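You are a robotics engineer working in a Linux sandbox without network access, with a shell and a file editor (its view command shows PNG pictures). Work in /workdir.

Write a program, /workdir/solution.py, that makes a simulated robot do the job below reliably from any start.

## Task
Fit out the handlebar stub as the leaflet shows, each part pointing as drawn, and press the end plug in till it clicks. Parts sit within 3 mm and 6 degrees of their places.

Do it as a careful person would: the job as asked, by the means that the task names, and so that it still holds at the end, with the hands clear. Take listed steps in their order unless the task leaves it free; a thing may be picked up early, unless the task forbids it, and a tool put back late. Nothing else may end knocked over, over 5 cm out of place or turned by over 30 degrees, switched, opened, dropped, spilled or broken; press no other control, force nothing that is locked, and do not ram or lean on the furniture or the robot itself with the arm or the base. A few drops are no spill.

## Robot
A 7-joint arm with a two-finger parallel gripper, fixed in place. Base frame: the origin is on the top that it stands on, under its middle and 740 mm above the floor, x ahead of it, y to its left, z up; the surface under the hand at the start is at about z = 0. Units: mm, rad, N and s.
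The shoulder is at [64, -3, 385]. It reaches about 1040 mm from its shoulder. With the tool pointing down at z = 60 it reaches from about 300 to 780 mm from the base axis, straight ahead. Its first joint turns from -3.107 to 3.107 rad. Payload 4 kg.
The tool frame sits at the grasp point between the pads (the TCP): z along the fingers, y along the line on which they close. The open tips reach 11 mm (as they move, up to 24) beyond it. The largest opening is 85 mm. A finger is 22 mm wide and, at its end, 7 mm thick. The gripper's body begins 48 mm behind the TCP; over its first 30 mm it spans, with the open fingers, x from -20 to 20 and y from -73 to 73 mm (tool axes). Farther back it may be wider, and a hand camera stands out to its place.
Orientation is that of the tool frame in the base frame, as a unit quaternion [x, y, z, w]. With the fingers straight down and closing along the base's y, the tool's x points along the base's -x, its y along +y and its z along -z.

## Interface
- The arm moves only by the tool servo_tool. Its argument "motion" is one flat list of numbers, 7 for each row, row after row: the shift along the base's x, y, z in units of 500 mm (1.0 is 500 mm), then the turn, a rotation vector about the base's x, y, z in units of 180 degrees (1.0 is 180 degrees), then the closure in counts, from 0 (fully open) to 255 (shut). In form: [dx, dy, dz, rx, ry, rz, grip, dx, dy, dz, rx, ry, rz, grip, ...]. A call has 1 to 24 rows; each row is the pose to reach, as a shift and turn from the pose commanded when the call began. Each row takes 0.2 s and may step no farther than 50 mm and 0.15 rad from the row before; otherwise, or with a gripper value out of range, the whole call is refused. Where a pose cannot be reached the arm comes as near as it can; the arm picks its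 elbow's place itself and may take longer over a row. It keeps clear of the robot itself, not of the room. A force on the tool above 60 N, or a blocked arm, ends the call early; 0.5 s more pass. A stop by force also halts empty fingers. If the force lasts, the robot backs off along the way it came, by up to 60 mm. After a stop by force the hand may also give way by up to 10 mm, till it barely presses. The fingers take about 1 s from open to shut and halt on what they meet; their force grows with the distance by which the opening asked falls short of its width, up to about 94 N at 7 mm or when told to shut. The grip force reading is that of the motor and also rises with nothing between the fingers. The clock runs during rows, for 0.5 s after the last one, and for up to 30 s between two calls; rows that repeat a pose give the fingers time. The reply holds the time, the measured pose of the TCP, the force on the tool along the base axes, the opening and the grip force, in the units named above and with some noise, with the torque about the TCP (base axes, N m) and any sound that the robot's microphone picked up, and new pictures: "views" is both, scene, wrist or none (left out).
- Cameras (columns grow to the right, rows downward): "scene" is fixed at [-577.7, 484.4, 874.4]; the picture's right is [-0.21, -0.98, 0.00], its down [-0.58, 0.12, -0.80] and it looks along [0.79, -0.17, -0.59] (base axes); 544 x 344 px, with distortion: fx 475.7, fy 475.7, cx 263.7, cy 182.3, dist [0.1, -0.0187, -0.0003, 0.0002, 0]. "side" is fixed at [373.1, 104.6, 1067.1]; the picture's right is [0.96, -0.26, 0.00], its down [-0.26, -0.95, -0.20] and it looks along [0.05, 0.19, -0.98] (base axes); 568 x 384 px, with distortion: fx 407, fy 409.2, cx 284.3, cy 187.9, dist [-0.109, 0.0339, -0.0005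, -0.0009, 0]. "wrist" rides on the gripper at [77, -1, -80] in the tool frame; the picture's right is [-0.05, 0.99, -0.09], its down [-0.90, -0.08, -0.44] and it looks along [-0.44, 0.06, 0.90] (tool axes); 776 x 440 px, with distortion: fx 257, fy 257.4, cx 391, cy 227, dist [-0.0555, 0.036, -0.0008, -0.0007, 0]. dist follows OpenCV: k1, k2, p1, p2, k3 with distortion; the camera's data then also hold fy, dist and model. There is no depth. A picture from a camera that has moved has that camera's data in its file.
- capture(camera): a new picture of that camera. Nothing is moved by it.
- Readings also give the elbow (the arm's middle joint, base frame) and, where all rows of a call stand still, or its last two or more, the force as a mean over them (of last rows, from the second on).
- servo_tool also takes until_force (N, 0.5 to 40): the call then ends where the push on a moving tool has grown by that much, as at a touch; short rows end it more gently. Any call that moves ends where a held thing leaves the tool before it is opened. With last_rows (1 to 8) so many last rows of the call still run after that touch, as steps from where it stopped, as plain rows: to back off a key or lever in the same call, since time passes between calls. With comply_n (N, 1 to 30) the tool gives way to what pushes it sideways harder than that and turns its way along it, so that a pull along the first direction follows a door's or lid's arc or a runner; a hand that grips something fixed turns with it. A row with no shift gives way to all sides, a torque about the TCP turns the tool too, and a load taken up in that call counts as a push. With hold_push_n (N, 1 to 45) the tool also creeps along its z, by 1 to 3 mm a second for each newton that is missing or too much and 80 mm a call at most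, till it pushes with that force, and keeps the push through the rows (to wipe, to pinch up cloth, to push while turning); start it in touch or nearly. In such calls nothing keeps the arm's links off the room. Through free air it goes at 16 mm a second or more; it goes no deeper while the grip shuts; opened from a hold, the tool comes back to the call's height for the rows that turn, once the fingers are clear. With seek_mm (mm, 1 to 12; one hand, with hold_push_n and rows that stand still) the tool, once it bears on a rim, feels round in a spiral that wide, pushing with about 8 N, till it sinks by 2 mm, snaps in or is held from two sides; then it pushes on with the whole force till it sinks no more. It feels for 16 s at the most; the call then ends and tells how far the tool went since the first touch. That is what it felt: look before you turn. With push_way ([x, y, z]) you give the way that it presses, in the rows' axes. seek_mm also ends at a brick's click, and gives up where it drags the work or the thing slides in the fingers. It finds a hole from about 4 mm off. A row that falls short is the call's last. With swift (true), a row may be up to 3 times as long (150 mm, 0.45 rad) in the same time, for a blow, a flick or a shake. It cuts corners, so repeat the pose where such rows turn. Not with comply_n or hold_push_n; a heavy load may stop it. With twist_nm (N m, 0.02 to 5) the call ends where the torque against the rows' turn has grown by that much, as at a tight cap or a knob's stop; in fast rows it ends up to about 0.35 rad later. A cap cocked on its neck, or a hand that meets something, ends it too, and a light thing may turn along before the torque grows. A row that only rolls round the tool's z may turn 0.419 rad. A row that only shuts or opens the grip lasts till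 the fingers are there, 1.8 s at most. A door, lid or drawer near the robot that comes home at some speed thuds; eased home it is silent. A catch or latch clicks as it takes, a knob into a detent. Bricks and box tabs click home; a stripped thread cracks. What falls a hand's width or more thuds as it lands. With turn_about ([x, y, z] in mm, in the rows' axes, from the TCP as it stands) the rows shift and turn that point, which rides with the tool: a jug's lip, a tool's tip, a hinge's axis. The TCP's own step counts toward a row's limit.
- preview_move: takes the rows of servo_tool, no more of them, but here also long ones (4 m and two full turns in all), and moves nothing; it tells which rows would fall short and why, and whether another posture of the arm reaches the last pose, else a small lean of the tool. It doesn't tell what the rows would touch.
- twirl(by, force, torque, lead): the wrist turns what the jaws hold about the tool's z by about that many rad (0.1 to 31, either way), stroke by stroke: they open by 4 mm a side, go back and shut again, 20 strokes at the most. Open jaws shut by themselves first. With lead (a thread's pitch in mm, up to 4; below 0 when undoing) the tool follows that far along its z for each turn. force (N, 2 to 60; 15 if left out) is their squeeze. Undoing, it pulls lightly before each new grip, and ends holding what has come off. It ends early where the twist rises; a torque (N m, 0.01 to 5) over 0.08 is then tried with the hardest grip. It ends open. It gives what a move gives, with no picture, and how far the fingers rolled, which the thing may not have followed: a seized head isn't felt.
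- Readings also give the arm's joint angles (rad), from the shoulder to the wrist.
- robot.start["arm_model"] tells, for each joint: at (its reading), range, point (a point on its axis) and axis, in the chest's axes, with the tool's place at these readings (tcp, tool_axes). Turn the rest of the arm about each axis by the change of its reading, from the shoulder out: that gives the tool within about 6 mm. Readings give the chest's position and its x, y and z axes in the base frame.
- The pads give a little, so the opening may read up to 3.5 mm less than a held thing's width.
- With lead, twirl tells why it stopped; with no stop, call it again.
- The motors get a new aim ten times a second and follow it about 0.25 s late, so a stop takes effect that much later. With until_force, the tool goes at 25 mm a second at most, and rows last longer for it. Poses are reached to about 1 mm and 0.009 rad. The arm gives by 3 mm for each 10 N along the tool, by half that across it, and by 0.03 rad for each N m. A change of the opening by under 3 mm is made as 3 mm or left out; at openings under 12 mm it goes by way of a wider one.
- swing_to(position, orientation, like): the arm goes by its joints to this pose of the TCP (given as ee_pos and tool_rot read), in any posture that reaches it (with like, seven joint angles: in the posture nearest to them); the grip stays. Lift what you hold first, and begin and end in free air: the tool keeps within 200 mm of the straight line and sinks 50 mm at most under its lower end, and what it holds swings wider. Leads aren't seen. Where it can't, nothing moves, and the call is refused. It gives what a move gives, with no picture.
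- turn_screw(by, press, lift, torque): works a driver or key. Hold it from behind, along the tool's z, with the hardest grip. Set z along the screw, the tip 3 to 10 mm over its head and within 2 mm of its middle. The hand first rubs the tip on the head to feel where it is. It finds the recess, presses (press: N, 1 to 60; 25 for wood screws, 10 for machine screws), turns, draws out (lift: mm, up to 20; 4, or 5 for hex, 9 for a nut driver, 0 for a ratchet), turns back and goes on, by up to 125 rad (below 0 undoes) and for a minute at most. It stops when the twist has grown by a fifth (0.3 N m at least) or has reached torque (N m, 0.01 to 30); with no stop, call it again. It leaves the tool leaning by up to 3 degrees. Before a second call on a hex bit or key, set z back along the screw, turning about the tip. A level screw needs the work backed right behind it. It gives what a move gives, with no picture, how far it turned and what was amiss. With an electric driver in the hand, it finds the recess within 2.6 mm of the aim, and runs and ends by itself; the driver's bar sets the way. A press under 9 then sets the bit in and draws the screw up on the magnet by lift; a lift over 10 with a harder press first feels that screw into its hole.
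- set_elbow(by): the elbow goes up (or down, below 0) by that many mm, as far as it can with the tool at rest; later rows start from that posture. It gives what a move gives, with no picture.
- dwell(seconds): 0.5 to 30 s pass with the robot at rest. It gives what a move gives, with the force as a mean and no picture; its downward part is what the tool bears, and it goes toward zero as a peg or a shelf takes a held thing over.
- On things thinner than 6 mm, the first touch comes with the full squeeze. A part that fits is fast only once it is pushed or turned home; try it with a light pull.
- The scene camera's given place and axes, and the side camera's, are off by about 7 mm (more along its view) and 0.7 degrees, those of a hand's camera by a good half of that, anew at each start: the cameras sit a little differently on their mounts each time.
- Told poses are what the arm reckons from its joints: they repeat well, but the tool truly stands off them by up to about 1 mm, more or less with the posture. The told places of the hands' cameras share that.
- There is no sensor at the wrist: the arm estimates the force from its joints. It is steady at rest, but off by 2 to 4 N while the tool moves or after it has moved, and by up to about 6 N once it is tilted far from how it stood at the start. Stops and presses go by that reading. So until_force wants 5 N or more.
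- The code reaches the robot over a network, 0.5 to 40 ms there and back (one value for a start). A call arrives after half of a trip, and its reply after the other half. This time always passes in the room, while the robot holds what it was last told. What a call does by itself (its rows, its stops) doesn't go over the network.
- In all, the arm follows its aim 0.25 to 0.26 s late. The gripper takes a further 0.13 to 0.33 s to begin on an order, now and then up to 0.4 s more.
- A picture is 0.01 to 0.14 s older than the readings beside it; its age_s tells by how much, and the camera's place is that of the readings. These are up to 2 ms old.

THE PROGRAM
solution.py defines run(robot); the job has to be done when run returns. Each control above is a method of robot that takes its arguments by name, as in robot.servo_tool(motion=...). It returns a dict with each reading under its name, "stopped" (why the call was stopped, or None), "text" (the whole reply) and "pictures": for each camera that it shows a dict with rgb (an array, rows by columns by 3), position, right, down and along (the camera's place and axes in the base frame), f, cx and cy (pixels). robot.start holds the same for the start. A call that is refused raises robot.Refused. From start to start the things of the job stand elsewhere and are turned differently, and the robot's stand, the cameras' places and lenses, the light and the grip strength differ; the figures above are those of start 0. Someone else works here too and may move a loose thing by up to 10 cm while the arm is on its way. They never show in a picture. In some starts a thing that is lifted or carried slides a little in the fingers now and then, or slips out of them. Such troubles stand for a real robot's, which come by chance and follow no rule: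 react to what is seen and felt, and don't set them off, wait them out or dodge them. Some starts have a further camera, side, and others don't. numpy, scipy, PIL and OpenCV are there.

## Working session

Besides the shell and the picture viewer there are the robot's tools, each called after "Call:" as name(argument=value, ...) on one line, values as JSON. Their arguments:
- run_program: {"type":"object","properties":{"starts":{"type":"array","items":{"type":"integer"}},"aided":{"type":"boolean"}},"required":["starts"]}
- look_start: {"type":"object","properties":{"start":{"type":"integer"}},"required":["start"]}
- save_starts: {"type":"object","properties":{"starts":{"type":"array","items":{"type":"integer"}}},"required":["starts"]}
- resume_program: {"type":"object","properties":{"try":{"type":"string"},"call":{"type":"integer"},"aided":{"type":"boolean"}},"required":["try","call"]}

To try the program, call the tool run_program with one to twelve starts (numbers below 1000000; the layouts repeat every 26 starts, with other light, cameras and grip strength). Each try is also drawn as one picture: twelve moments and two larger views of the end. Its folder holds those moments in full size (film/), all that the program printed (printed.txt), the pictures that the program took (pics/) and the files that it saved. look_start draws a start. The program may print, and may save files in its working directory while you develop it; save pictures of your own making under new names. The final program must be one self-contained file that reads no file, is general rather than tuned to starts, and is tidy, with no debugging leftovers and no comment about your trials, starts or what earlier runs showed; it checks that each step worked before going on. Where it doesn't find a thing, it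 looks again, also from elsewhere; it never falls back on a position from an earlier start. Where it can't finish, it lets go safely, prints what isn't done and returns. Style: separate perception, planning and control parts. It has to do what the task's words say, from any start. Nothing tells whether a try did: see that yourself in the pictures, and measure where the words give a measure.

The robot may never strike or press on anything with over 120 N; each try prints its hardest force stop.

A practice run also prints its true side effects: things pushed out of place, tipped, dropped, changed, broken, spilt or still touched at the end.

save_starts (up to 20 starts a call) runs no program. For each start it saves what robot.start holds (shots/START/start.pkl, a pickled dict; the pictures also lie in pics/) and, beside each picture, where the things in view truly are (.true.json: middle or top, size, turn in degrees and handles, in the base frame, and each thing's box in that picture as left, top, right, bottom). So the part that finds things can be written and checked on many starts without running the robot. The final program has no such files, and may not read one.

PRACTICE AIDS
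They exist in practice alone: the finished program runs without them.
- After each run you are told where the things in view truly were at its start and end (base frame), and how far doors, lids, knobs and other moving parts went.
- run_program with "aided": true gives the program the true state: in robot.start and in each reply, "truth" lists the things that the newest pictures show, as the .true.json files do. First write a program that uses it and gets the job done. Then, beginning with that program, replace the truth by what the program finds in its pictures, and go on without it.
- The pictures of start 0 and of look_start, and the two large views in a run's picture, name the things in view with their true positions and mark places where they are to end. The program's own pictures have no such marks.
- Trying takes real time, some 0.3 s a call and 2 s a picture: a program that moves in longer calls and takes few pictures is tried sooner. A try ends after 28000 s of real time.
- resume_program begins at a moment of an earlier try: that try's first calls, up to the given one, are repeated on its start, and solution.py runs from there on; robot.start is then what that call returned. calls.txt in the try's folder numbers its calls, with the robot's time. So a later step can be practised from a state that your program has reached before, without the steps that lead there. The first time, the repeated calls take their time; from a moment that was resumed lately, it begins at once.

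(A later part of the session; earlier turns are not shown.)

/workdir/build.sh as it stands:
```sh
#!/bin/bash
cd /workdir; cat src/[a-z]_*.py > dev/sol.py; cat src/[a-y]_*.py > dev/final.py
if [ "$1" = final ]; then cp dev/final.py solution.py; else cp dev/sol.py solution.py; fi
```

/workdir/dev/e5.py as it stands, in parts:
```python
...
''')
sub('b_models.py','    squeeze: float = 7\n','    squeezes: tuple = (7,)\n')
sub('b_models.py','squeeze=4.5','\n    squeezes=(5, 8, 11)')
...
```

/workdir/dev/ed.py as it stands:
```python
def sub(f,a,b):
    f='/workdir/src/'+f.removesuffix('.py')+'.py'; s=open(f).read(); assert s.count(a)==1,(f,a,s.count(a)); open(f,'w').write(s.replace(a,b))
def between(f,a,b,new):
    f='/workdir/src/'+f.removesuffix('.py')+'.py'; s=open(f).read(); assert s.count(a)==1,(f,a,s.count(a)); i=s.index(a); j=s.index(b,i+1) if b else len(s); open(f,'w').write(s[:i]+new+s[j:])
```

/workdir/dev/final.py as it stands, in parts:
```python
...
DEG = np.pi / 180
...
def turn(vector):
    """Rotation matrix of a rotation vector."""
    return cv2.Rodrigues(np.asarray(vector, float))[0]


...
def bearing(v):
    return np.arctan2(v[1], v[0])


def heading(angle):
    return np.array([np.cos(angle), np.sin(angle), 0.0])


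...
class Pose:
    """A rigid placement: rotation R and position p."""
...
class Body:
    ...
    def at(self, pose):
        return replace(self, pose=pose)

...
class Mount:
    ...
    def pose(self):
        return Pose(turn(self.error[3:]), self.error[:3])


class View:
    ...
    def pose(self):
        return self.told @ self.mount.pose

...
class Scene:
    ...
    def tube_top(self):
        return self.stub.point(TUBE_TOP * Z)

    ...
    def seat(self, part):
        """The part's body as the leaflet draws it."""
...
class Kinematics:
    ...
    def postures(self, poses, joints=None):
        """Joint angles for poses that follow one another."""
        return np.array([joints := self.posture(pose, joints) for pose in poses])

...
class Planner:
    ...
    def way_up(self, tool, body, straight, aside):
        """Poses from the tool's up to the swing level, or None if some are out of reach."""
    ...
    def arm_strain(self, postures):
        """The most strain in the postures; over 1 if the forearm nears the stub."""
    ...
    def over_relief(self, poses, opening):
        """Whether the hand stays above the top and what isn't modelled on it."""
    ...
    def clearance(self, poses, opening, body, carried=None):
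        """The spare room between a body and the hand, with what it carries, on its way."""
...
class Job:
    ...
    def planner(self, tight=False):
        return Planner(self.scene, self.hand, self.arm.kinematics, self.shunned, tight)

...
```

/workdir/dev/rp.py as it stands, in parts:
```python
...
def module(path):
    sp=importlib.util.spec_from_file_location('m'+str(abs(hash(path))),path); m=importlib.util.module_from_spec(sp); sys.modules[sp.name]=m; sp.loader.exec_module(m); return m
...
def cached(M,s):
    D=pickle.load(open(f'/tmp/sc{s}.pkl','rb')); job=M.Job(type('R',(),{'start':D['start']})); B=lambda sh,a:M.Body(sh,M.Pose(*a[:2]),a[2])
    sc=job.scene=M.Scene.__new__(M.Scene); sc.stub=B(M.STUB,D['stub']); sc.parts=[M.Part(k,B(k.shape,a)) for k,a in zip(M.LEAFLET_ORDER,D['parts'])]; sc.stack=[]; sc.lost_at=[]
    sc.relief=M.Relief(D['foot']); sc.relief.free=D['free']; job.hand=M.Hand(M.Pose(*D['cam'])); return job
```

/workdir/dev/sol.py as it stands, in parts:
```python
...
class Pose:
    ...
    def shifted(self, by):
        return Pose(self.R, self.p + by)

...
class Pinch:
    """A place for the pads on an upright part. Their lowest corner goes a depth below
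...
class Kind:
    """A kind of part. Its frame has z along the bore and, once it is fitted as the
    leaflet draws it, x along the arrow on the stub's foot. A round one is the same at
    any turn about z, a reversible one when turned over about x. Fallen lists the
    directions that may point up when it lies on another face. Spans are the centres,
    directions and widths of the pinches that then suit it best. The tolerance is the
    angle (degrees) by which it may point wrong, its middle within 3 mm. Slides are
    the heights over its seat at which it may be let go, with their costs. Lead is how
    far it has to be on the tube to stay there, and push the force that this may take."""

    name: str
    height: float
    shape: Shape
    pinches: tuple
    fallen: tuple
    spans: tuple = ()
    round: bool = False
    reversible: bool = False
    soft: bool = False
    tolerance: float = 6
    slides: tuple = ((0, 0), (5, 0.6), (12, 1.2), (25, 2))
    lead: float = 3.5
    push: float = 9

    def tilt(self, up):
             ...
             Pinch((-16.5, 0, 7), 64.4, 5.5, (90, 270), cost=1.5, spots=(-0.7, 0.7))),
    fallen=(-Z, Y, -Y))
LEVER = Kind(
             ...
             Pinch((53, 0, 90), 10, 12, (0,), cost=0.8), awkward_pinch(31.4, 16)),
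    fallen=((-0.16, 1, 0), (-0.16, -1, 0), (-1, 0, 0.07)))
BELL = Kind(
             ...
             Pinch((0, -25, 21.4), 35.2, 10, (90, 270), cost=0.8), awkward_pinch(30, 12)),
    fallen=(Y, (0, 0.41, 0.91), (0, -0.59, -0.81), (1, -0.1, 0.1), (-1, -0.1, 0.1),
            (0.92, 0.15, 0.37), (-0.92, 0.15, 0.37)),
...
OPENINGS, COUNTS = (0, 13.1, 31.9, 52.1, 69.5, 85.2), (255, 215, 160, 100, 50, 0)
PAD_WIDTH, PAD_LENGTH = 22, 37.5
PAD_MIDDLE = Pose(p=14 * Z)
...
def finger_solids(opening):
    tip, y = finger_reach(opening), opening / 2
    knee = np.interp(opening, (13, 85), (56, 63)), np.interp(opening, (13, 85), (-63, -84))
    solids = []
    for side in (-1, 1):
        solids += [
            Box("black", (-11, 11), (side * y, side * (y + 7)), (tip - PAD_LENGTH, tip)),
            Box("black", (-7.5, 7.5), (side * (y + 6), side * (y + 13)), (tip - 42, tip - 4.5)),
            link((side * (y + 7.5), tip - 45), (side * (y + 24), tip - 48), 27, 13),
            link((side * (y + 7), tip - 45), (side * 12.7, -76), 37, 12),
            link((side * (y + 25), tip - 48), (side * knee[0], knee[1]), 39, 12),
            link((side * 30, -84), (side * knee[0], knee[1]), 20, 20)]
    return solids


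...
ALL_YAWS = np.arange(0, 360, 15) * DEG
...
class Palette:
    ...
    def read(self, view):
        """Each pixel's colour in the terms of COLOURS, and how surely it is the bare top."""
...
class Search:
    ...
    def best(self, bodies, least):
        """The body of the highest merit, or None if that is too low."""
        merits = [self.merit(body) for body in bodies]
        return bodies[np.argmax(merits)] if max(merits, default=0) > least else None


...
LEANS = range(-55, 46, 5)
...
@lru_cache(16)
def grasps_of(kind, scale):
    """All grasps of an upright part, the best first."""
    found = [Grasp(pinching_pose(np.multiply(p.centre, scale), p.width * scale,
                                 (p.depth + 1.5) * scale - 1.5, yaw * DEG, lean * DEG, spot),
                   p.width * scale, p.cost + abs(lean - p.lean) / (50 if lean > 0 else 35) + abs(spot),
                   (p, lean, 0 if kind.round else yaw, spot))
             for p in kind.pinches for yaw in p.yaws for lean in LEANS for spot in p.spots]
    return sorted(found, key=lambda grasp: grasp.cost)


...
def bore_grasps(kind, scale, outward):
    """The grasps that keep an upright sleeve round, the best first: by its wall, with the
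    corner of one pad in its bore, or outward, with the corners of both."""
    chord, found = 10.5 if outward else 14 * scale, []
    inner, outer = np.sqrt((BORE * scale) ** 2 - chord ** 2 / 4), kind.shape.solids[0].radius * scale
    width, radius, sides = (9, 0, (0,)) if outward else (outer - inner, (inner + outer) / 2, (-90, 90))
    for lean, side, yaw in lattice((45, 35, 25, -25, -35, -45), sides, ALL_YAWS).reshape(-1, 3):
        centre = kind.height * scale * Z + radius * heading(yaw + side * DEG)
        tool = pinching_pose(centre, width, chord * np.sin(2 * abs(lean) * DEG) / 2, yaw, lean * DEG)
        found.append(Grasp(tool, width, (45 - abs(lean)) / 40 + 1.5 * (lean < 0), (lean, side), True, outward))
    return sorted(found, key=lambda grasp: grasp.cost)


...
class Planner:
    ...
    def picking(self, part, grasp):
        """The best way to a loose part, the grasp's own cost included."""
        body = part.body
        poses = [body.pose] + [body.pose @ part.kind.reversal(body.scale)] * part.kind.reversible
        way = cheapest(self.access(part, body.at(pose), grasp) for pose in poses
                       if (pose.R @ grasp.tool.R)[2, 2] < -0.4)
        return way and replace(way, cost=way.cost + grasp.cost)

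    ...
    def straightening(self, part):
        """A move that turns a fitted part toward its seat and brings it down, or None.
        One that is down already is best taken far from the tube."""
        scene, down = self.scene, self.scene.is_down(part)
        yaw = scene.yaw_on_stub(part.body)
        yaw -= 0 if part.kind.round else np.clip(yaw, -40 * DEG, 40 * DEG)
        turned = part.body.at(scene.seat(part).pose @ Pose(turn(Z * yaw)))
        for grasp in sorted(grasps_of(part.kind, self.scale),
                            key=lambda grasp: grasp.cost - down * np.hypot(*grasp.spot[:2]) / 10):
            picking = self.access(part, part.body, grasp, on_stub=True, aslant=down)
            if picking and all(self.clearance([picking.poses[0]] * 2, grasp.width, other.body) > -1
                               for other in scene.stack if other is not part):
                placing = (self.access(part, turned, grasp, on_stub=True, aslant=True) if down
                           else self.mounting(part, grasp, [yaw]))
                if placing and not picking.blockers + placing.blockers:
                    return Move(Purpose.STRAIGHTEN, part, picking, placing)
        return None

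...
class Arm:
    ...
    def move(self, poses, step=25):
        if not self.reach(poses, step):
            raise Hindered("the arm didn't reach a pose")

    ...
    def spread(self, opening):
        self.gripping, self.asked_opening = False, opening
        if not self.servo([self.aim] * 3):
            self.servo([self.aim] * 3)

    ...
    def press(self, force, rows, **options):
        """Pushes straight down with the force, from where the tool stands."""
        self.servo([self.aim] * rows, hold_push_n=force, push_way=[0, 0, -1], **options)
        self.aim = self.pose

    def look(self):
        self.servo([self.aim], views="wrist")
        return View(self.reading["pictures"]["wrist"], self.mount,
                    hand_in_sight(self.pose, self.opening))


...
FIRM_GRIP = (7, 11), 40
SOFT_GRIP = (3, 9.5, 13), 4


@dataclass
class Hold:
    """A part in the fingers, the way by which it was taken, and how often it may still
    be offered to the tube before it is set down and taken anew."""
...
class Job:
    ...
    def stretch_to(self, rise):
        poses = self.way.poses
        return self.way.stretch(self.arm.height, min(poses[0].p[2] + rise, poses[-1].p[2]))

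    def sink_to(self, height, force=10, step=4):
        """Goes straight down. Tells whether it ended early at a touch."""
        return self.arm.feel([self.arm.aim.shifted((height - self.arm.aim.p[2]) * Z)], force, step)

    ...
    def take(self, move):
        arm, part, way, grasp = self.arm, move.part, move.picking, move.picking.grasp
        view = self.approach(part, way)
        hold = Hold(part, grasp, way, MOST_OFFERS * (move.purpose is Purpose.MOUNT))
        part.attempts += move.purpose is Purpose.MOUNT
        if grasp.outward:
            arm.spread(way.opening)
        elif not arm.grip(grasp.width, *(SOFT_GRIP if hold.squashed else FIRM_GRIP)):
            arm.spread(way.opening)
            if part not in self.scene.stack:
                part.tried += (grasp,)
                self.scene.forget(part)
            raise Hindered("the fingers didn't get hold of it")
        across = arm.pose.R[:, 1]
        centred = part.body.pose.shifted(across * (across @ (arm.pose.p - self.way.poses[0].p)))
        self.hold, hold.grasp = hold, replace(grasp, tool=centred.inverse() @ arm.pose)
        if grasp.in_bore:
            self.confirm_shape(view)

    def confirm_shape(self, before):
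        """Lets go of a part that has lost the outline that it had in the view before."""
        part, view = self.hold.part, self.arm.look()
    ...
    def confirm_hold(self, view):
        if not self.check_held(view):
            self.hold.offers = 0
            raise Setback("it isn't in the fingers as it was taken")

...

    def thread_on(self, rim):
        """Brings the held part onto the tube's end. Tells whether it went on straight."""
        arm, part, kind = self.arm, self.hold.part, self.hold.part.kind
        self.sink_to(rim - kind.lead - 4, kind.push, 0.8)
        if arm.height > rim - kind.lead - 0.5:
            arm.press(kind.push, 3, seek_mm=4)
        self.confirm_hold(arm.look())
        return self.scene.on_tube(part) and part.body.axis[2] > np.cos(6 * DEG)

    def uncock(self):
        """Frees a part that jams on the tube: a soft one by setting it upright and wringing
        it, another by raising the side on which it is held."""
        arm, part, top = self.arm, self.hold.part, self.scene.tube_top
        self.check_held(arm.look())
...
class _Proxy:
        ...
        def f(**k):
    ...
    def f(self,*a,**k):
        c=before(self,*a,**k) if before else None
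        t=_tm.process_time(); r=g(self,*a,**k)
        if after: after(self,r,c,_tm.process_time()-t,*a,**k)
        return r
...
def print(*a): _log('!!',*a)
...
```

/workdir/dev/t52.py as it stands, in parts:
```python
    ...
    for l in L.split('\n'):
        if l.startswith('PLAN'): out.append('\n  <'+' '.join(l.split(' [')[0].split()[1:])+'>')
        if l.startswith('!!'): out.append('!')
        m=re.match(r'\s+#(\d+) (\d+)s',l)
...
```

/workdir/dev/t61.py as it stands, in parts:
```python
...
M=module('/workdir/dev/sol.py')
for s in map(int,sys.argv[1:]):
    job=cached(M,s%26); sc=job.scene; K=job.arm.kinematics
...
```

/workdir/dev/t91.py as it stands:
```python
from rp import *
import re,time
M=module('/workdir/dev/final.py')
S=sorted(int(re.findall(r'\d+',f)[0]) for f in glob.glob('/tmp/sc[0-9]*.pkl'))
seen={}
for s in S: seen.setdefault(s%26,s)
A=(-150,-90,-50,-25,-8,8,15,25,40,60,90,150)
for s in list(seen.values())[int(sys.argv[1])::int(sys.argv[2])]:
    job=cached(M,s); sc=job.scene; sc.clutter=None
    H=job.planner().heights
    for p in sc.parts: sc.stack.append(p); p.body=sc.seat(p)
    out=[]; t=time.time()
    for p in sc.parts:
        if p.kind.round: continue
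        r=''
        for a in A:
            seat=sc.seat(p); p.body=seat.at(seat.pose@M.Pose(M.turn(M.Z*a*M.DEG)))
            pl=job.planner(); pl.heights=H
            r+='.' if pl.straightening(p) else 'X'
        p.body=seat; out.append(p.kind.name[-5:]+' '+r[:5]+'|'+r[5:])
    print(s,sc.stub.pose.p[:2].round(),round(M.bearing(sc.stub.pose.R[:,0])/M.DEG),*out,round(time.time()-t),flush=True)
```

```bash
cd /workdir; python - <<'E'
import sys; sys.path.insert(0,'/workdir/dev')
from ed import *
between('b_models','''    """A kind of part. Its frame''','''    name: str''','''    """A kind of part. Its frame has z along the bore and, once it is fitted as the
    leaflet draws it, x along the arrow on the stub's foot. A round one is the same at
    any turn about z, a reversible one when turned over about x. Handles are further
    pinches, only good for turning it on the tube. Fallen lists the directions that may
    point up when it lies on another face. Spans are the centres, directions and widths
    of the pinches that then suit it best. The tolerance is the angle (degrees) by which
    it may point wrong, its middle within 3 mm. Slides are the heights over its seat at
    which it may be let go, with their costs. Lead is how far it has to be on the tube
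    to stay there, and push the force that this may take."""

''')
sub('b_models','''    spans: tuple = ()
''','''    handles: tuple = ()
    spans: tuple = ()
''')
sub('b_models','''    fallen=(-Z, Y, -Y))''','''    handles=(Pinch((-66, -8.5, 8), 6.5, 4, (180, 160, 200), cost=5, spots=(0, 0.6)),),
    fallen=(-Z, Y, -Y))''')
sub('b_models','''    fallen=((-0.16, 1, 0)''','''    handles=(Pinch((52, 0, 86), 10, 8, tuple(range(0, 360, 30)), lean=40, cost=1),),
    fallen=((-0.16, 1, 0)''')
sub('b_models','''    fallen=(Y, (0, 0.41''','''    handles=(Pinch((0, -26, 21.4), 35, 10, (250, 290), cost=1.6, spots=(0, 0.6)),
             Pinch((0, -27, 21.4), 33, 10, (235, 305), cost=2.5, spots=(0, 0.6))),
    fallen=(Y, (0, 0.41''')
sub('h_plan','''def grasps_of(kind, scale):
    """All grasps of an upright part, the best first."""
''','''def grasps_of(kind, scale, turning=False):
    """All grasps of an upright part, the best first."""
''')
sub('h_plan','''             for p in kind.pinches for yaw in p.yaws for lean in LEANS for spot in p.spots]''','''             for p in kind.pinches + kind.handles * turning
             for yaw in p.yaws for lean in LEANS for spot in p.spots]''')
sub('h_plan','sorted(grasps_of(part.kind, self.scale),','sorted(grasps_of(part.kind, self.scale, bool(down)),')
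E
./build.sh; cd dev; python - <<'E'
import re
s=open('t91.py').read()
s=s.replace("A=(-150,-90,-50,-25,-8,8,15,25,40,60,90,150)","A=(-50,-25,-8,8,20,30,45,60)").replace("r[:5]+'|'+r[5:]","r")
s=s.replace("r+='.' if pl.straightening(p) else 'X'","m=pl.straightening(p); f=m and m.picking.grasp.family; r+=f' {a}:'+('X' if not m else f'H{f[2]}/{f[1]}/{f[3]}' if f[0] in p.kind.handles else '.')")
s=s.replace("list(seen.values())[int(sys.argv[1])::int(sys.argv[2])]","map(int,sys.argv[1:])").replace("out.append(p.kind","out.append('\\n  '+p.kind").replace("if p.kind.round:","if p.kind.round or p.kind is M.BAR_END:")
open('t91.py','w').write(s)
E
(timeout 500 python t91.py 0 22 > /tmp/a.txt &  timeout 500 python t91.py 5 1 > /tmp/b.txt; wait); cat /tmp/a.txt /tmp/b.txt
```

```text
0 [371. 320.] 6 
  ifter  -50:. -25:. -8:. 8:. 20:. 30:H180/15/0 45:H180/15/0 60:. 
  lever  -50:X -25:X -8:X 8:X 20:X 30:X 45:X 60:X 
  bell  -50:X -25:. -8:. 8:. 20:X 30:H250/30/0 45:X 60:X 171
22 [505. 189.] -6 
  ifter  -50:. -25:. -8:. 8:. 20:. 30:. 45:. 60:. 
  lever  -50:X -25:X -8:X 8:X 20:X 30:X 45:X 60:X 
  bell  -50:. -25:. -8:. 8:. 20:X 30:H250/30/0 45:X 60:X 155
5 [346. 262.] -2 
  ifter  -50:. -25:. -8:. 8:. 20:H180/10/0 30:H180/10/0 45:H180/10/0 60:H180/10/0 
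  lever  -50:X -25:X -8:X 8:X 20:X 30:X 45:X 60:X 
  bell  -50:X -25:H290/30/0 -8:. 8:. 20:. 30:X 45:X 60:X 161
1 [546. 241.] 1 
  ifter  -50:. -25:. -8:. 8:. 20:. 30:. 45:. 60:. 
  lever  -50:X -25:X -8:X 8:X 20:X 30:X 45:X 60:X 
  bell  -50:. -25:. -8:. 8:. 20:. 30:H250/30/0 45:X 60:X 141
```

```bash
cd /workdir/dev; cat > t92.py <<'E'
from rp import *
M=module('/workdir/dev/final.py'); Z=M.Z; DEG=M.DEG
job=cached(M,int(sys.argv[1])); sc=job.scene; H=job.planner().heights
for p in sc.parts: sc.stack.append(p); p.body=sc.seat(p)
p=sc.parts[int(sys.argv[2])]; seat=sc.seat(p); p.body=seat.at(seat.pose@M.Pose(M.turn(Z*float(sys.argv[3])*DEG)))
pl=job.planner(); pl.heights=H
pin=eval(sys.argv[4],vars(M)); k=M.replace(p.kind,pinches=(pin,))
for g in sorted(M.grasps_of(k,pl.scale),key=lambda g:(g.family[2],g.family[3],g.family[1])):
    if g.family[1] not in eval(sys.argv[5]): continue
    out=[]
    for b in (p.body,seat):
        tool=b.pose@g.tool; aside=-50*M.heading(M.bearing(tool.R[:,2])); poses=pl.way_up(tool,b,sc.tube_top[2]+30-b.bottom,aside)
        if not poses: out.append('reach'); continue
        o=g.width+9; st=pl.arm_strain(pl.kinematics.postures(M.Pose(tool.R,q) for q in np.linspace(poses[-1].p,tool.p,4)))
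        r=[f'strain{st:.1f}']*(st>1)+['relief']*(not pl.over_relief(poses,o))
        for n,x in [('own',b),('stub',sc.stub)]+[(q.kind.name[-5:],q.body) for q in sc.stack if q is not p]:
            c=pl.clearance(poses,o,x)
            if c<0: r.append(f'{n}{c:.1f}({pl.clearance([tool,tool],o,x):.1f})')
        out.append(' '.join(r) or 'ok')
    print(g.family[1:],' | '.join(out))
E
sed -i 's/\*(st>1)/*bool(st>1)/' t92.py
python t92.py 22 1 8 "Pinch((52,0,86),10,8,(60,90,120,240,270,300))" "(45,-45,-55)"; echo;python t92.py 22 1 8 "Pinch((46,0,55),10,8,(60,90,120,270,300))" "(45,30)"; echo;  python t92.py 22 2 20 "Pinch((0,-26,21.4),35,10,(235,250,260,270),spots=(0,0.6,-0.6))" "(30,45)"
```

```text
(-55, 60, 0) own-2.7(-2.7) stub-8.2(-8.2)  grip-8.6(-8.6)  ring-8.4(-8.4) r end-7.9(-6.0) | own-2.7(-2.7) stub-7.9(-7.9)  grip-8.5(-8.3)  ring-8.3(-8.3) r end-7.6(-6.5)
(-45, 60, 0) own-2.7(-2.7) stub-8.4(-8.4)  grip-8.5(-8.5)  ring-8.5(-8.5) r end-8.5(-8.4)  plug-4.1(-3.7) | own-2.7(-2.7) stub-8.1(-8.1)  grip-8.5(-8.4)  ring-8.6(-8.6) r end-8.4(-8.1)  plug-4.1(-3.6)
(45, 60, 0) reach | reach
(-55, 90, 0) own-3.4(-3.4) | own-3.4(-3.4)
(-45, 90, 0) own-3.4(-3.4)  grip-2.5(-2.5)  ring-2.8(-2.8) r end-1.6(-1.6) | own-3.4(-3.4)  grip-2.2(-2.2)  ring-2.6(-2.6)
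(45, 90, 0) own-3.4(-3.4)  grip-2.5(-2.5)  ring-2.9(-2.9) | strain1.8 own-3.4(-3.4)  grip-2.2(-2.2)  ring-2.6(-2.6)
(-55, 120, 0) own-2.7(-2.7) r end-8.1(-5.4) | own-2.7(-2.7) r end-2.4(-1.4)
(-45, 120, 0) own-2.7(-2.7) r end-8.7(-8.1) | own-2.7(-2.7) r end-8.8(-8.8)
(45, 120, 0) own-2.7(-2.7) stub-8.3(-8.3)  grip-8.3(-8.3)  ring-8.6(-8.0) r end-8.8(-8.8)  plug-4.1(-3.6) | own-2.7(-2.7) stub-8.1(-8.1)  grip-8.5(-8.4)  ring-8.6(-8.6) r end-8.4(-8.1)  plug-4.1(-3.6)
(-55, 240, 0) reach | reach
(-45, 240, 0) reach | reach
(45, 240, 0) own-2.7(-2.7) stub-8.4(-8.4)  grip-8.5(-8.5)  ring-8.5(-8.5) r end-8.5(-8.4)  plug-4.1(-3.7) | own-2.7(-2.7) stub-8.1(-8.1)  grip-8.5(-8.4)  ring-8.6(-8.6) r end-8.4(-8.1)  plug-4.1(-3.6)
(-55, 270, 0) strain1.6 own-3.4(-3.4) | reach
(-45, 270, 0) own-3.4(-3.4)  grip-2.5(-2.5)  ring-2.9(-2.9) | strain1.8 own-3.4(-3.4)  grip-2.2(-2.2)  ring-2.6(-2.6)
(45, 270, 0) own-3.4(-3.4)  grip-2.5(-2.5)  ring-2.8(-2.8) r end-1.6(-1.6) | own-3.4(-3.4)  grip-2.2(-2.2)  ring-2.6(-2.6)
(-55, 300, 0) relief own-2.7(-2.7) stub-8.0(-8.0)  grip-8.4(-8.4)  ring-8.0(-7.7) r end-7.7(-6.1) | own-2.7(-2.7) stub-7.9(-7.9)  grip-8.5(-8.3)  ring-8.3(-8.3) r end-7.6(-6.5)
(-45, 300, 0) own-2.7(-2.7) stub-8.3(-8.3)  grip-8.3(-8.3)  ring-8.6(-8.0) r end-8.8(-8.8)  plug-4.1(-3.6) | own-2.7(-2.7) stub-8.1(-8.1)  grip-8.5(-8.4)  ring-8.6(-8.6) r end-8.4(-8.1)  plug-4.1(-3.6)
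(45, 300, 0) own-2.7(-2.7) r end-8.7(-7.8) | own-2.7(-2.7) r end-8.8(-8.8)

(30, 60, 0) strain1.5 own-6.6(-6.6) r end-2.7(-2.5) | reach
(45, 60, 0) reach | reach
(30, 90, 0) own-6.2(-6.2) stub-7.6(-7.6)  grip-8.4(-8.4)  ring-1.5(-1.5) | own-6.2(-6.2) stub-7.8(-7.8)  grip-7.9(-7.9)  ring-1.6(-1.6) r end-0.1(-0.1)
(45, 90, 0) relief own-0.8(-0.8) stub-2.2(-2.2)  grip-5.1(-5.1) | strain1.2 relief own-0.8(-0.8) stub-2.2(-2.2)  grip-4.2(-4.2)
(30, 120, 0) own-1.2(-1.2) stub-10.1(-10.1)  grip-8.4(-8.4)  ring-10.4(-10.4) r end-13.4(-13.4)  plug-5.1(-5.1) | own-1.2(-1.2) stub-10.0(-10.0)  grip-8.6(-8.6)  ring-10.5(-10.5) r end-13.3(-13.3)  plug-5.2(-5.2)
(45, 120, 0) stub-8.8(-8.8)  grip-8.8(-8.8)  ring-1.3(0.6) | stub-8.7(-8.3)  grip-8.8(-8.8)  ring-1.3(0.9)
(30, 270, 0) own-6.2(-6.2) stub-7.2(-7.2)  grip-8.2(-8.2)  ring-1.6(-1.6) r end-4.3(-4.3) | own-6.2(-6.2) stub-7.8(-7.8)  grip-7.9(-7.9)  ring-1.6(-1.6) r end-0.1(-0.1)
(45, 270, 0) own-0.8(-0.8) stub-2.0(-2.0)  grip-5.0(-5.0) | own-0.8(-0.8) stub-2.2(-2.2)  grip-4.2(-4.2)
(30, 300, 0) own-6.6(-6.6) r end-17.7(-17.7) | own-6.6(-6.6) r end-9.2(-9.2)
(45, 300, 0) own-4.1(-4.1) r end-2.6(-2.6) | own-4.1(-4.1)

(30, 235, -0.6) ok | ok
(45, 235, -0.6)  grip-1.3(-1.3) |  grip-1.2(-1.2)
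(30, 235, 0) stub-0.2(-0.2)  ring-1.3(-1.3)  grip-3.2(-3.2) r end-1.6(-1.6) |  ring-1.5(-1.5)  grip-2.7(-2.7) r end-1.6(-1.6)
(45, 235, 0) stub-1.0(-1.0)  ring-0.8(-0.8)  grip-3.2(-3.2) | stub-0.8(-0.8)  ring-1.1(-1.1)  grip-3.5(-3.5)
(30, 235, 0.6) stub-2.9(-2.9)  ring-3.3(-3.3)  grip-3.3(-3.3) r end-6.5(-6.5)  plug-0.3(-0.3) | stub-2.8(-2.8)  ring-3.3(-3.3)  grip-3.8(-3.8) r end-6.5(-6.5)  plug-0.3(-0.3)
(45, 235, 0.6) stub-2.4(-2.4)  ring-3.3(-3.3)  grip-3.3(-3.3) | stub-2.6(-2.6)  ring-3.2(-3.2)  grip-3.8(-3.8)
(30, 250, -0.6) ok | ok
(45, 250, -0.6) ok | ok
(30, 250, 0) ok | ok
(45, 250, 0) ok | ok
(30, 250, 0.6)  ring-0.4(-0.4)  grip-1.4(-1.4) r end-4.6(-4.6) | stub-0.0(-0.0)  ring-0.5(-0.5)  grip-1.4(-1.4) r end-4.6(-4.6)
(45, 250, 0.6)  ring-0.0(-0.0)  grip-1.6(-1.6) |  grip-1.4(-1.4)
(30, 260, -0.6) ok | ok
(45, 260, -0.6) ok | ok
(30, 260, 0) ok | ok
(45, 260, 0) ok | ok
(30, 260, 0.6) lever-1.8(-1.8) r end-4.1(-4.1) | r end-4.1(-4.1)
(45, 260, 0.6) lever-1.8(-1.8) | ok
(30, 270, -0.6) ok | ok
(45, 270, -0.6) ok | ok
(30, 270, 0) lever-0.3(-0.3) | ok
(45, 270, 0) lever-0.7(-0.7) | ok
(30, 270, 0.6) lever-4.0(-4.0) r end-4.3(-4.3) | r end-3.8(-3.8)
(45, 270, 0.6) lever-1.4(-1.4) | ok
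```

```bash
cd /workdir/dev; python t92.py 22 1 8 "Pinch((57,0,98),14,5,(80,90,100,260,270,280))" "(45,35,-45,-55)"; echo;  python t92.py 22 2 45 "Pinch((0,-26,21.4),35,10,(225,240,255,270),spots=(-0.6,-0.9))" "(30,45)";  python t92.py 22 2 45 "Pinch((0,-26,25),34,7,(225,240,255,270),spots=(-0.6,))" "(30,45)"
```

```text
(-55, 80, 0)  ring-2.9(-2.9) r end-3.1(-3.1) |  ring-2.1(-2.1) r end-3.2(-3.2)
(-45, 80, 0) stub-2.3(-2.3)  ring-4.2(-4.2) r end-7.5(-7.5)  plug-0.3(-0.3) | stub-2.4(-2.4)  ring-4.2(-4.2) r end-6.3(-6.3)  plug-0.2(-0.2)
(35, 80, 0) strain1.4 r end-3.2(-3.2) | strain1.8 r end-7.8(-7.8)
(45, 80, 0) reach | reach
(-55, 90, 0) r end-3.6(-3.6) | ok
(-45, 90, 0) r end-7.9(-7.9) | r end-2.0(-2.0)
(35, 90, 0) stub-1.6(-1.6)  ring-2.2(-2.2) r end-5.7(-5.7)  plug-0.5(-0.5) | stub-1.6(-1.6)  ring-1.8(-1.8) r end-7.2(-7.2)  plug-0.3(-0.3)
(45, 90, 0) strain1.1 r end-1.7(-1.7) | strain2.0 r end-2.0(-2.0)
(-55, 100, 0) r end-7.7(-7.6) | ok
(-45, 100, 0) r end-8.3(-7.9) | r end-6.2(-6.2)
(35, 100, 0) stub-6.9(-6.9)  grip-0.6(-0.6)  ring-5.2(-5.2) r end-8.2(-8.2)  plug-7.7(-7.7) | stub-6.7(-6.7)  grip-0.3(-0.3)  ring-5.4(-5.4) r end-8.2(-8.2)  plug-7.0(-7.0)
(45, 100, 0) stub-2.4(-2.4)  ring-4.0(-4.0) r end-6.5(-6.5)  plug-0.3(-0.3) | stub-2.4(-2.4)  ring-4.2(-4.2) r end-6.3(-6.3)  plug-0.2(-0.2)
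(-55, 260, 0) reach | reach
(-45, 260, 0) reach | reach
(35, 260, 0) stub-6.4(-6.4)  grip-0.6(-0.6)  ring-5.2(-5.2) r end-8.1(-8.1)  plug-7.5(-7.5) | stub-6.7(-6.7)  grip-0.3(-0.3)  ring-5.4(-5.4) r end-8.2(-8.2)  plug-7.0(-7.0)
(45, 260, 0) stub-2.3(-2.3)  ring-4.2(-4.2) r end-7.5(-7.5)  plug-0.3(-0.3) | stub-2.4(-2.4)  ring-4.2(-4.2) r end-6.3(-6.3)  plug-0.2(-0.2)
(-55, 270, 0) strain1.9 | reach
(-45, 270, 0) strain1.1 r end-1.7(-1.7) | strain2.0 r end-2.0(-2.0)
(35, 270, 0) stub-1.8(-1.8)  ring-2.2(-2.2) r end-8.4(-8.1)  plug-0.4(-0.4) | stub-1.6(-1.6)  ring-1.8(-1.8) r end-7.2(-7.2)  plug-0.3(-0.3)
(45, 270, 0) r end-7.9(-7.9) | r end-2.0(-2.0)
(-55, 280, 0)  ring-2.7(-2.7) r end-3.3(-3.3) | strain1.4  ring-2.1(-2.1) r end-3.2(-3.2)
(-45, 280, 0) stub-2.4(-2.4)  ring-4.0(-4.0) r end-6.5(-6.5)  plug-0.3(-0.3) | stub-2.4(-2.4)  ring-4.2(-4.2) r end-6.3(-6.3)  plug-0.2(-0.2)
(35, 280, 0) r end-8.5(-8.5) | r end-7.8(-7.8)
(45, 280, 0) r end-8.3(-7.9) | r end-6.2(-6.2)

(30, 225, -0.9)  grip-0.3(-0.3) | ok
(45, 225, -0.9)  grip-1.7(-1.7) | reach
(30, 225, -0.6)  ring-0.6(-0.6)  grip-1.8(-1.8) |  ring-0.4(-0.4)  grip-2.2(-2.2)
(45, 225, -0.6) stub-1.1(-1.1)  ring-0.5(-0.5)  grip-2.8(-2.8) | reach
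(30, 240, -0.9) ok | ok
(45, 240, -0.9) ok | ok
(30, 240, -0.6) lever-0.1(-0.1) | ok
(45, 240, -0.6) lever-1.4(-1.4) | ok
(30, 255, -0.9) lever-2.6(-2.6) | ok
(45, 255, -0.9) lever-4.2(-4.2) | ok
(30, 255, -0.6) lever-4.7(-4.7) r end-2.4(-2.4) | ok
(45, 255, -0.6) lever-5.3(-5.3) | ok
(30, 270, -0.9) lever-5.1(-5.1) r end-3.6(-3.6) | ok
(45, 270, -0.9) lever-5.1(-5.1) | ok
(30, 270, -0.6) lever-5.1(-5.1) r end-5.2(-5.2) | ok
(45, 270, -0.6) lever-5.1(-5.1) | ok
(30, 225, -0.6) stub-1.5(-1.5)  grip-2.6(-2.6) r end-1.2(-1.2) | stub-1.6(-1.6)  grip-3.5(-3.5) r end-1.4(-1.4)
(45, 225, -0.6) stub-1.8(-1.8)  grip-2.6(-2.6) | reach
(30, 240, -0.6) lever-2.3(-2.3)  grip-0.4(-0.4) | ok
(45, 240, -0.6) lever-2.5(-2.5)  grip-0.6(-0.6) |  grip-0.4(-0.4)
(30, 255, -0.6) lever-5.0(-5.0) r end-2.6(-2.6) | ok
(45, 255, -0.6) lever-5.0(-5.0) | ok
(30, 270, -0.6) lever-7.8(-7.8) r end-6.4(-5.6) | ok
(45, 270, -0.6) lever-5.1(-5.1) | ok
```

```bash
cd /workdir; python - <<'E'
import sys; sys.path.insert(0,'/workdir/dev')
from ed import *
sub('b_models','''Pinch((52, 0, 86), 10, 8, tuple(range(0, 360, 30)), lean=40, cost=1),)''','''Pinch((52, 0, 86), 17, 6, (90, 270), lean=45, cost=1, spots=(0, -0.6)),)''')
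sub('b_models','''    handles=(Pinch((0, -26, 21.4), 35, 10, (250, 290), cost=1.6, spots=(0, 0.6)),
             Pinch((0, -27, 21.4), 33, 10, (235, 305), cost=2.5, spots=(0, 0.6))),
''','''    handles=(Pinch((0, -26, 21.4), 35, 10, (270, 255, 285), cost=1.2, spots=(-0.5,)),
             Pinch((0, -26, 21.4), 35, 10, (240, 300), cost=2, spots=(-0.8,))),
''')
sub('b_models','(180, 160, 200), cost=5, spots=(0, 0.6)),)','(180,), cost=5),)')
# outward hold
sub('h_plan','10.5 if outward','8.5 if outward')
sub('h_plan','''    width, radius, sides = (9, 0, (0,)) if outward else (outer - inner, (inner + outer) / 2, (-90, 90))
''','''    width, radius, sides = ((2 * (inner - PAD_THICKNESS), 0, (0,)) if outward
                            else (outer - inner, (inner + outer) / 2, (-90, 90)))
''')
sub('b_models','PAD_WIDTH, PAD_LENGTH = 22, 37.5','PAD_WIDTH, PAD_LENGTH, PAD_THICKNESS = 22, 37.5, 7')
sub('b_models','side * (y + 7)), (tip - PAD_LENGTH','side * (y + PAD_THICKNESS)), (tip - PAD_LENGTH')
sub('p_job','''SOFT_GRIP = (3, 9.5, 13), 4
''','''SOFT_GRIP = (3, 9.5, 13), 4
# By how much they open beyond the bore in an outward hold, in which they give by their springs.
OUTWARD_SPREAD = 6.5

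FEELING_SPOTS = [radius * heading(yaw) for radius, first in ((0.9, 0), (1.7, 2)) for yaw in ALL_YAWS[first::4]]
''')
sub('p_job','''        if grasp.outward:
            arm.spread(way.opening)''','''        if grasp.outward:
            arm.spread(grasp.width + OUTWARD_SPREAD)''')
sub('p_job','''            self.confirm_shape(view)
''','''            self.confirm_shape(view)
        if grasp.outward:
            arm.move(self.stretch_to(10), 2)
''')
between('p_job','    def thread_on','        self.confirm_hold(arm.look())\n        return self.scene.on_tube','''    def thread_on(self, rim):
        """Brings the held part onto the tube's end. Tells whether it went on straight.
        An outward hold is too weak to slide it there, so it is tried spot by spot."""
        arm, part, kind = self.arm, self.hold.part, self.hold.part.kind
        above, entered = arm.aim, rim - kind.lead - 0.5
        self.sink_to(entered - 3.5, kind.push, 0.8)
        if self.hold.grasp.outward:
            for spot in takewhile(lambda _: arm.height > entered, FEELING_SPOTS):
                arm.move([above.shifted(spot)], 2)
                self.sink_to(entered - 3.5, kind.push, 0.8)
        elif arm.height > entered:
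            arm.press(kind.push, 3, seek_mm=4)
''')
sub('p_job','''            for spot in takewhile(lambda _: arm.height > entered, FEELING_SPOTS):
                arm.move([above.shifted(spot)], 2)
                self.sink_to(entered - 3.5, kind.push, 0.8)
''','''            for spot in FEELING_SPOTS:
                if arm.height > entered:
                    arm.move([above.shifted(spot)], 2)
                    self.sink_to(entered - 3.5, kind.push, 0.8)
''')
E
./build.sh; cd dev; sed -i 's/A=(-50,-25,-8,8,20,30,45,60)/A=(-40,-20,-8,8,20,30,45)/; s/p.kind is M.BAR_END/p.kind in (M.BAR_END,M.SHIFTER)/' t91.py
(timeout 500 python t91.py 0 22 > /tmp/a.txt &  timeout 500 python t91.py 5 1 > /tmp/b.txt; wait); cat /tmp/a.txt /tmp/b.txt
```

```text
0 [371. 320.] 6 
  lever  -40:X -20:X -8:X 8:X 20:X 30:X 45:X 
  bell  -40:H270/30/-0.5 -20:H270/25/-0.5 -8:H270/25/-0.5 8:H270/25/-0.5 20:H270/30/-0.5 30:H255/30/-0.5 45:H240/30/-0.8 95
22 [505. 189.] -6 
  lever  -40:X -20:X -8:X 8:X 20:X 30:X 45:X 
  bell  -40:. -20:H270/25/-0.5 -8:H270/25/-0.5 8:H270/25/-0.5 20:H270/30/-0.5 30:H255/30/-0.5 45:H240/30/-0.8 98
5 [346. 262.] -2 
  lever  -40:X -20:X -8:X 8:X 20:X 30:X 45:X 
  bell  -40:H300/25/-0.8 -20:H285/30/-0.5 -8:. 8:. 20:. 30:X 45:X 112
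1 [546. 241.] 1 
  lever  -40:X -20:X -8:X 8:X 20:X 30:X 45:X 
  bell  -40:. -20:. -8:. 8:. 20:. 30:H255/30/-0.5 45:H240/25/-0.8 102
```

```bash
cd /workdir; ls; ls src dev | head -150; wc -l src/*; cat build.sh
```

```text
build.sh
dev
pics
runs
shots
solution.py
src
start0
v
dev:
cal.pkl
cal28.pkl
cal28b.pkl
d.py
dims.py
e1.py
e2.py
e3.py
e4.py
e5.py
e6.py
ed.py
exp1.py
falls.py
final.py
final_v1.py
ga.py
gs.py
leaf.py
lg.sh
lib0.py
m1.py
m2.py
map.py
measure.py
ov.py
pics.py
rp.py
sc
sc.py
sh
shots.py
slips.py
sm.py
sol.py
sol_old5.py
src_old1
src_old2
src_old3
src_old4
src_old5
src_old6
src_old7
src_old8
t1.py
t10.py
t11.py
t12.py
t13.py
t14.py
t15.py
t16.py
t17.py
t18.py
t19.py
t2.py
t20.py
t21.py
t22.py
t23.py
t24.py
t25.py
t26.py
t27.py
t28.py
t29.py
t3.py
t30.py
t31.py
t32.py
t33.py
t4.py
t40.py
t41.py
t42.py
t43.py
t44.py
t45.py
t46.py
t47.py
t48.py
t49.py
t5.py
t50.py
t51.py
t52.py
t53.py
t54.py
t55.py
t56.py
t57.py
t58.py
t59.py
t6.py
t60.py
t61.py
t62.py
t63.py
t64.py
t65.py
t66.py
t67.py
t68.py
t69.py
t7.py
t70.py
t71.py
t8.py
t9.py
t90.py
t91.py
t92.py
u.py
x_cycle.py
x_deep.py
x_drop.py
x_ease.py
x_grip.py
x_grip10.py
x_grip11.py
x_grip2.py
x_grip3.py
x_grip4.py
x_grip5.py
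x_grip6.py
x_grip7.py
x_grip8.py
x_grip9.py
x_inside.py
x_inside2.py
x_low.py
x_plug.py
x_probe.py
x_rock.py
x_wall.py
x_wall2.py
x_wall3.py
x_wring.py

src:
a_geometry.py
b_models.py
c_vision.py
d_find.py
e_relief.py
f_scene.py
h_plan.py
m_control.py
p_job.py
   451 src/a_geometry.py
   244 src/b_models.py
   231 src/c_vision.py
   159 src/d_find.py
    46 src/e_relief.py
   251 src/f_scene.py
   634 src/h_plan.py
   151 src/m_control.py
   488 src/p_job.py
    69 src/z_debug.py
  2724 total
#!/bin/bash
cd /workdir; cat src/[a-z]_*.py > dev/sol.py; cat src/[a-y]_*.py > dev/final.py
if [ "$1" = final ]; then cp dev/final.py solution.py; else cp dev/sol.py solution.py; fi
```

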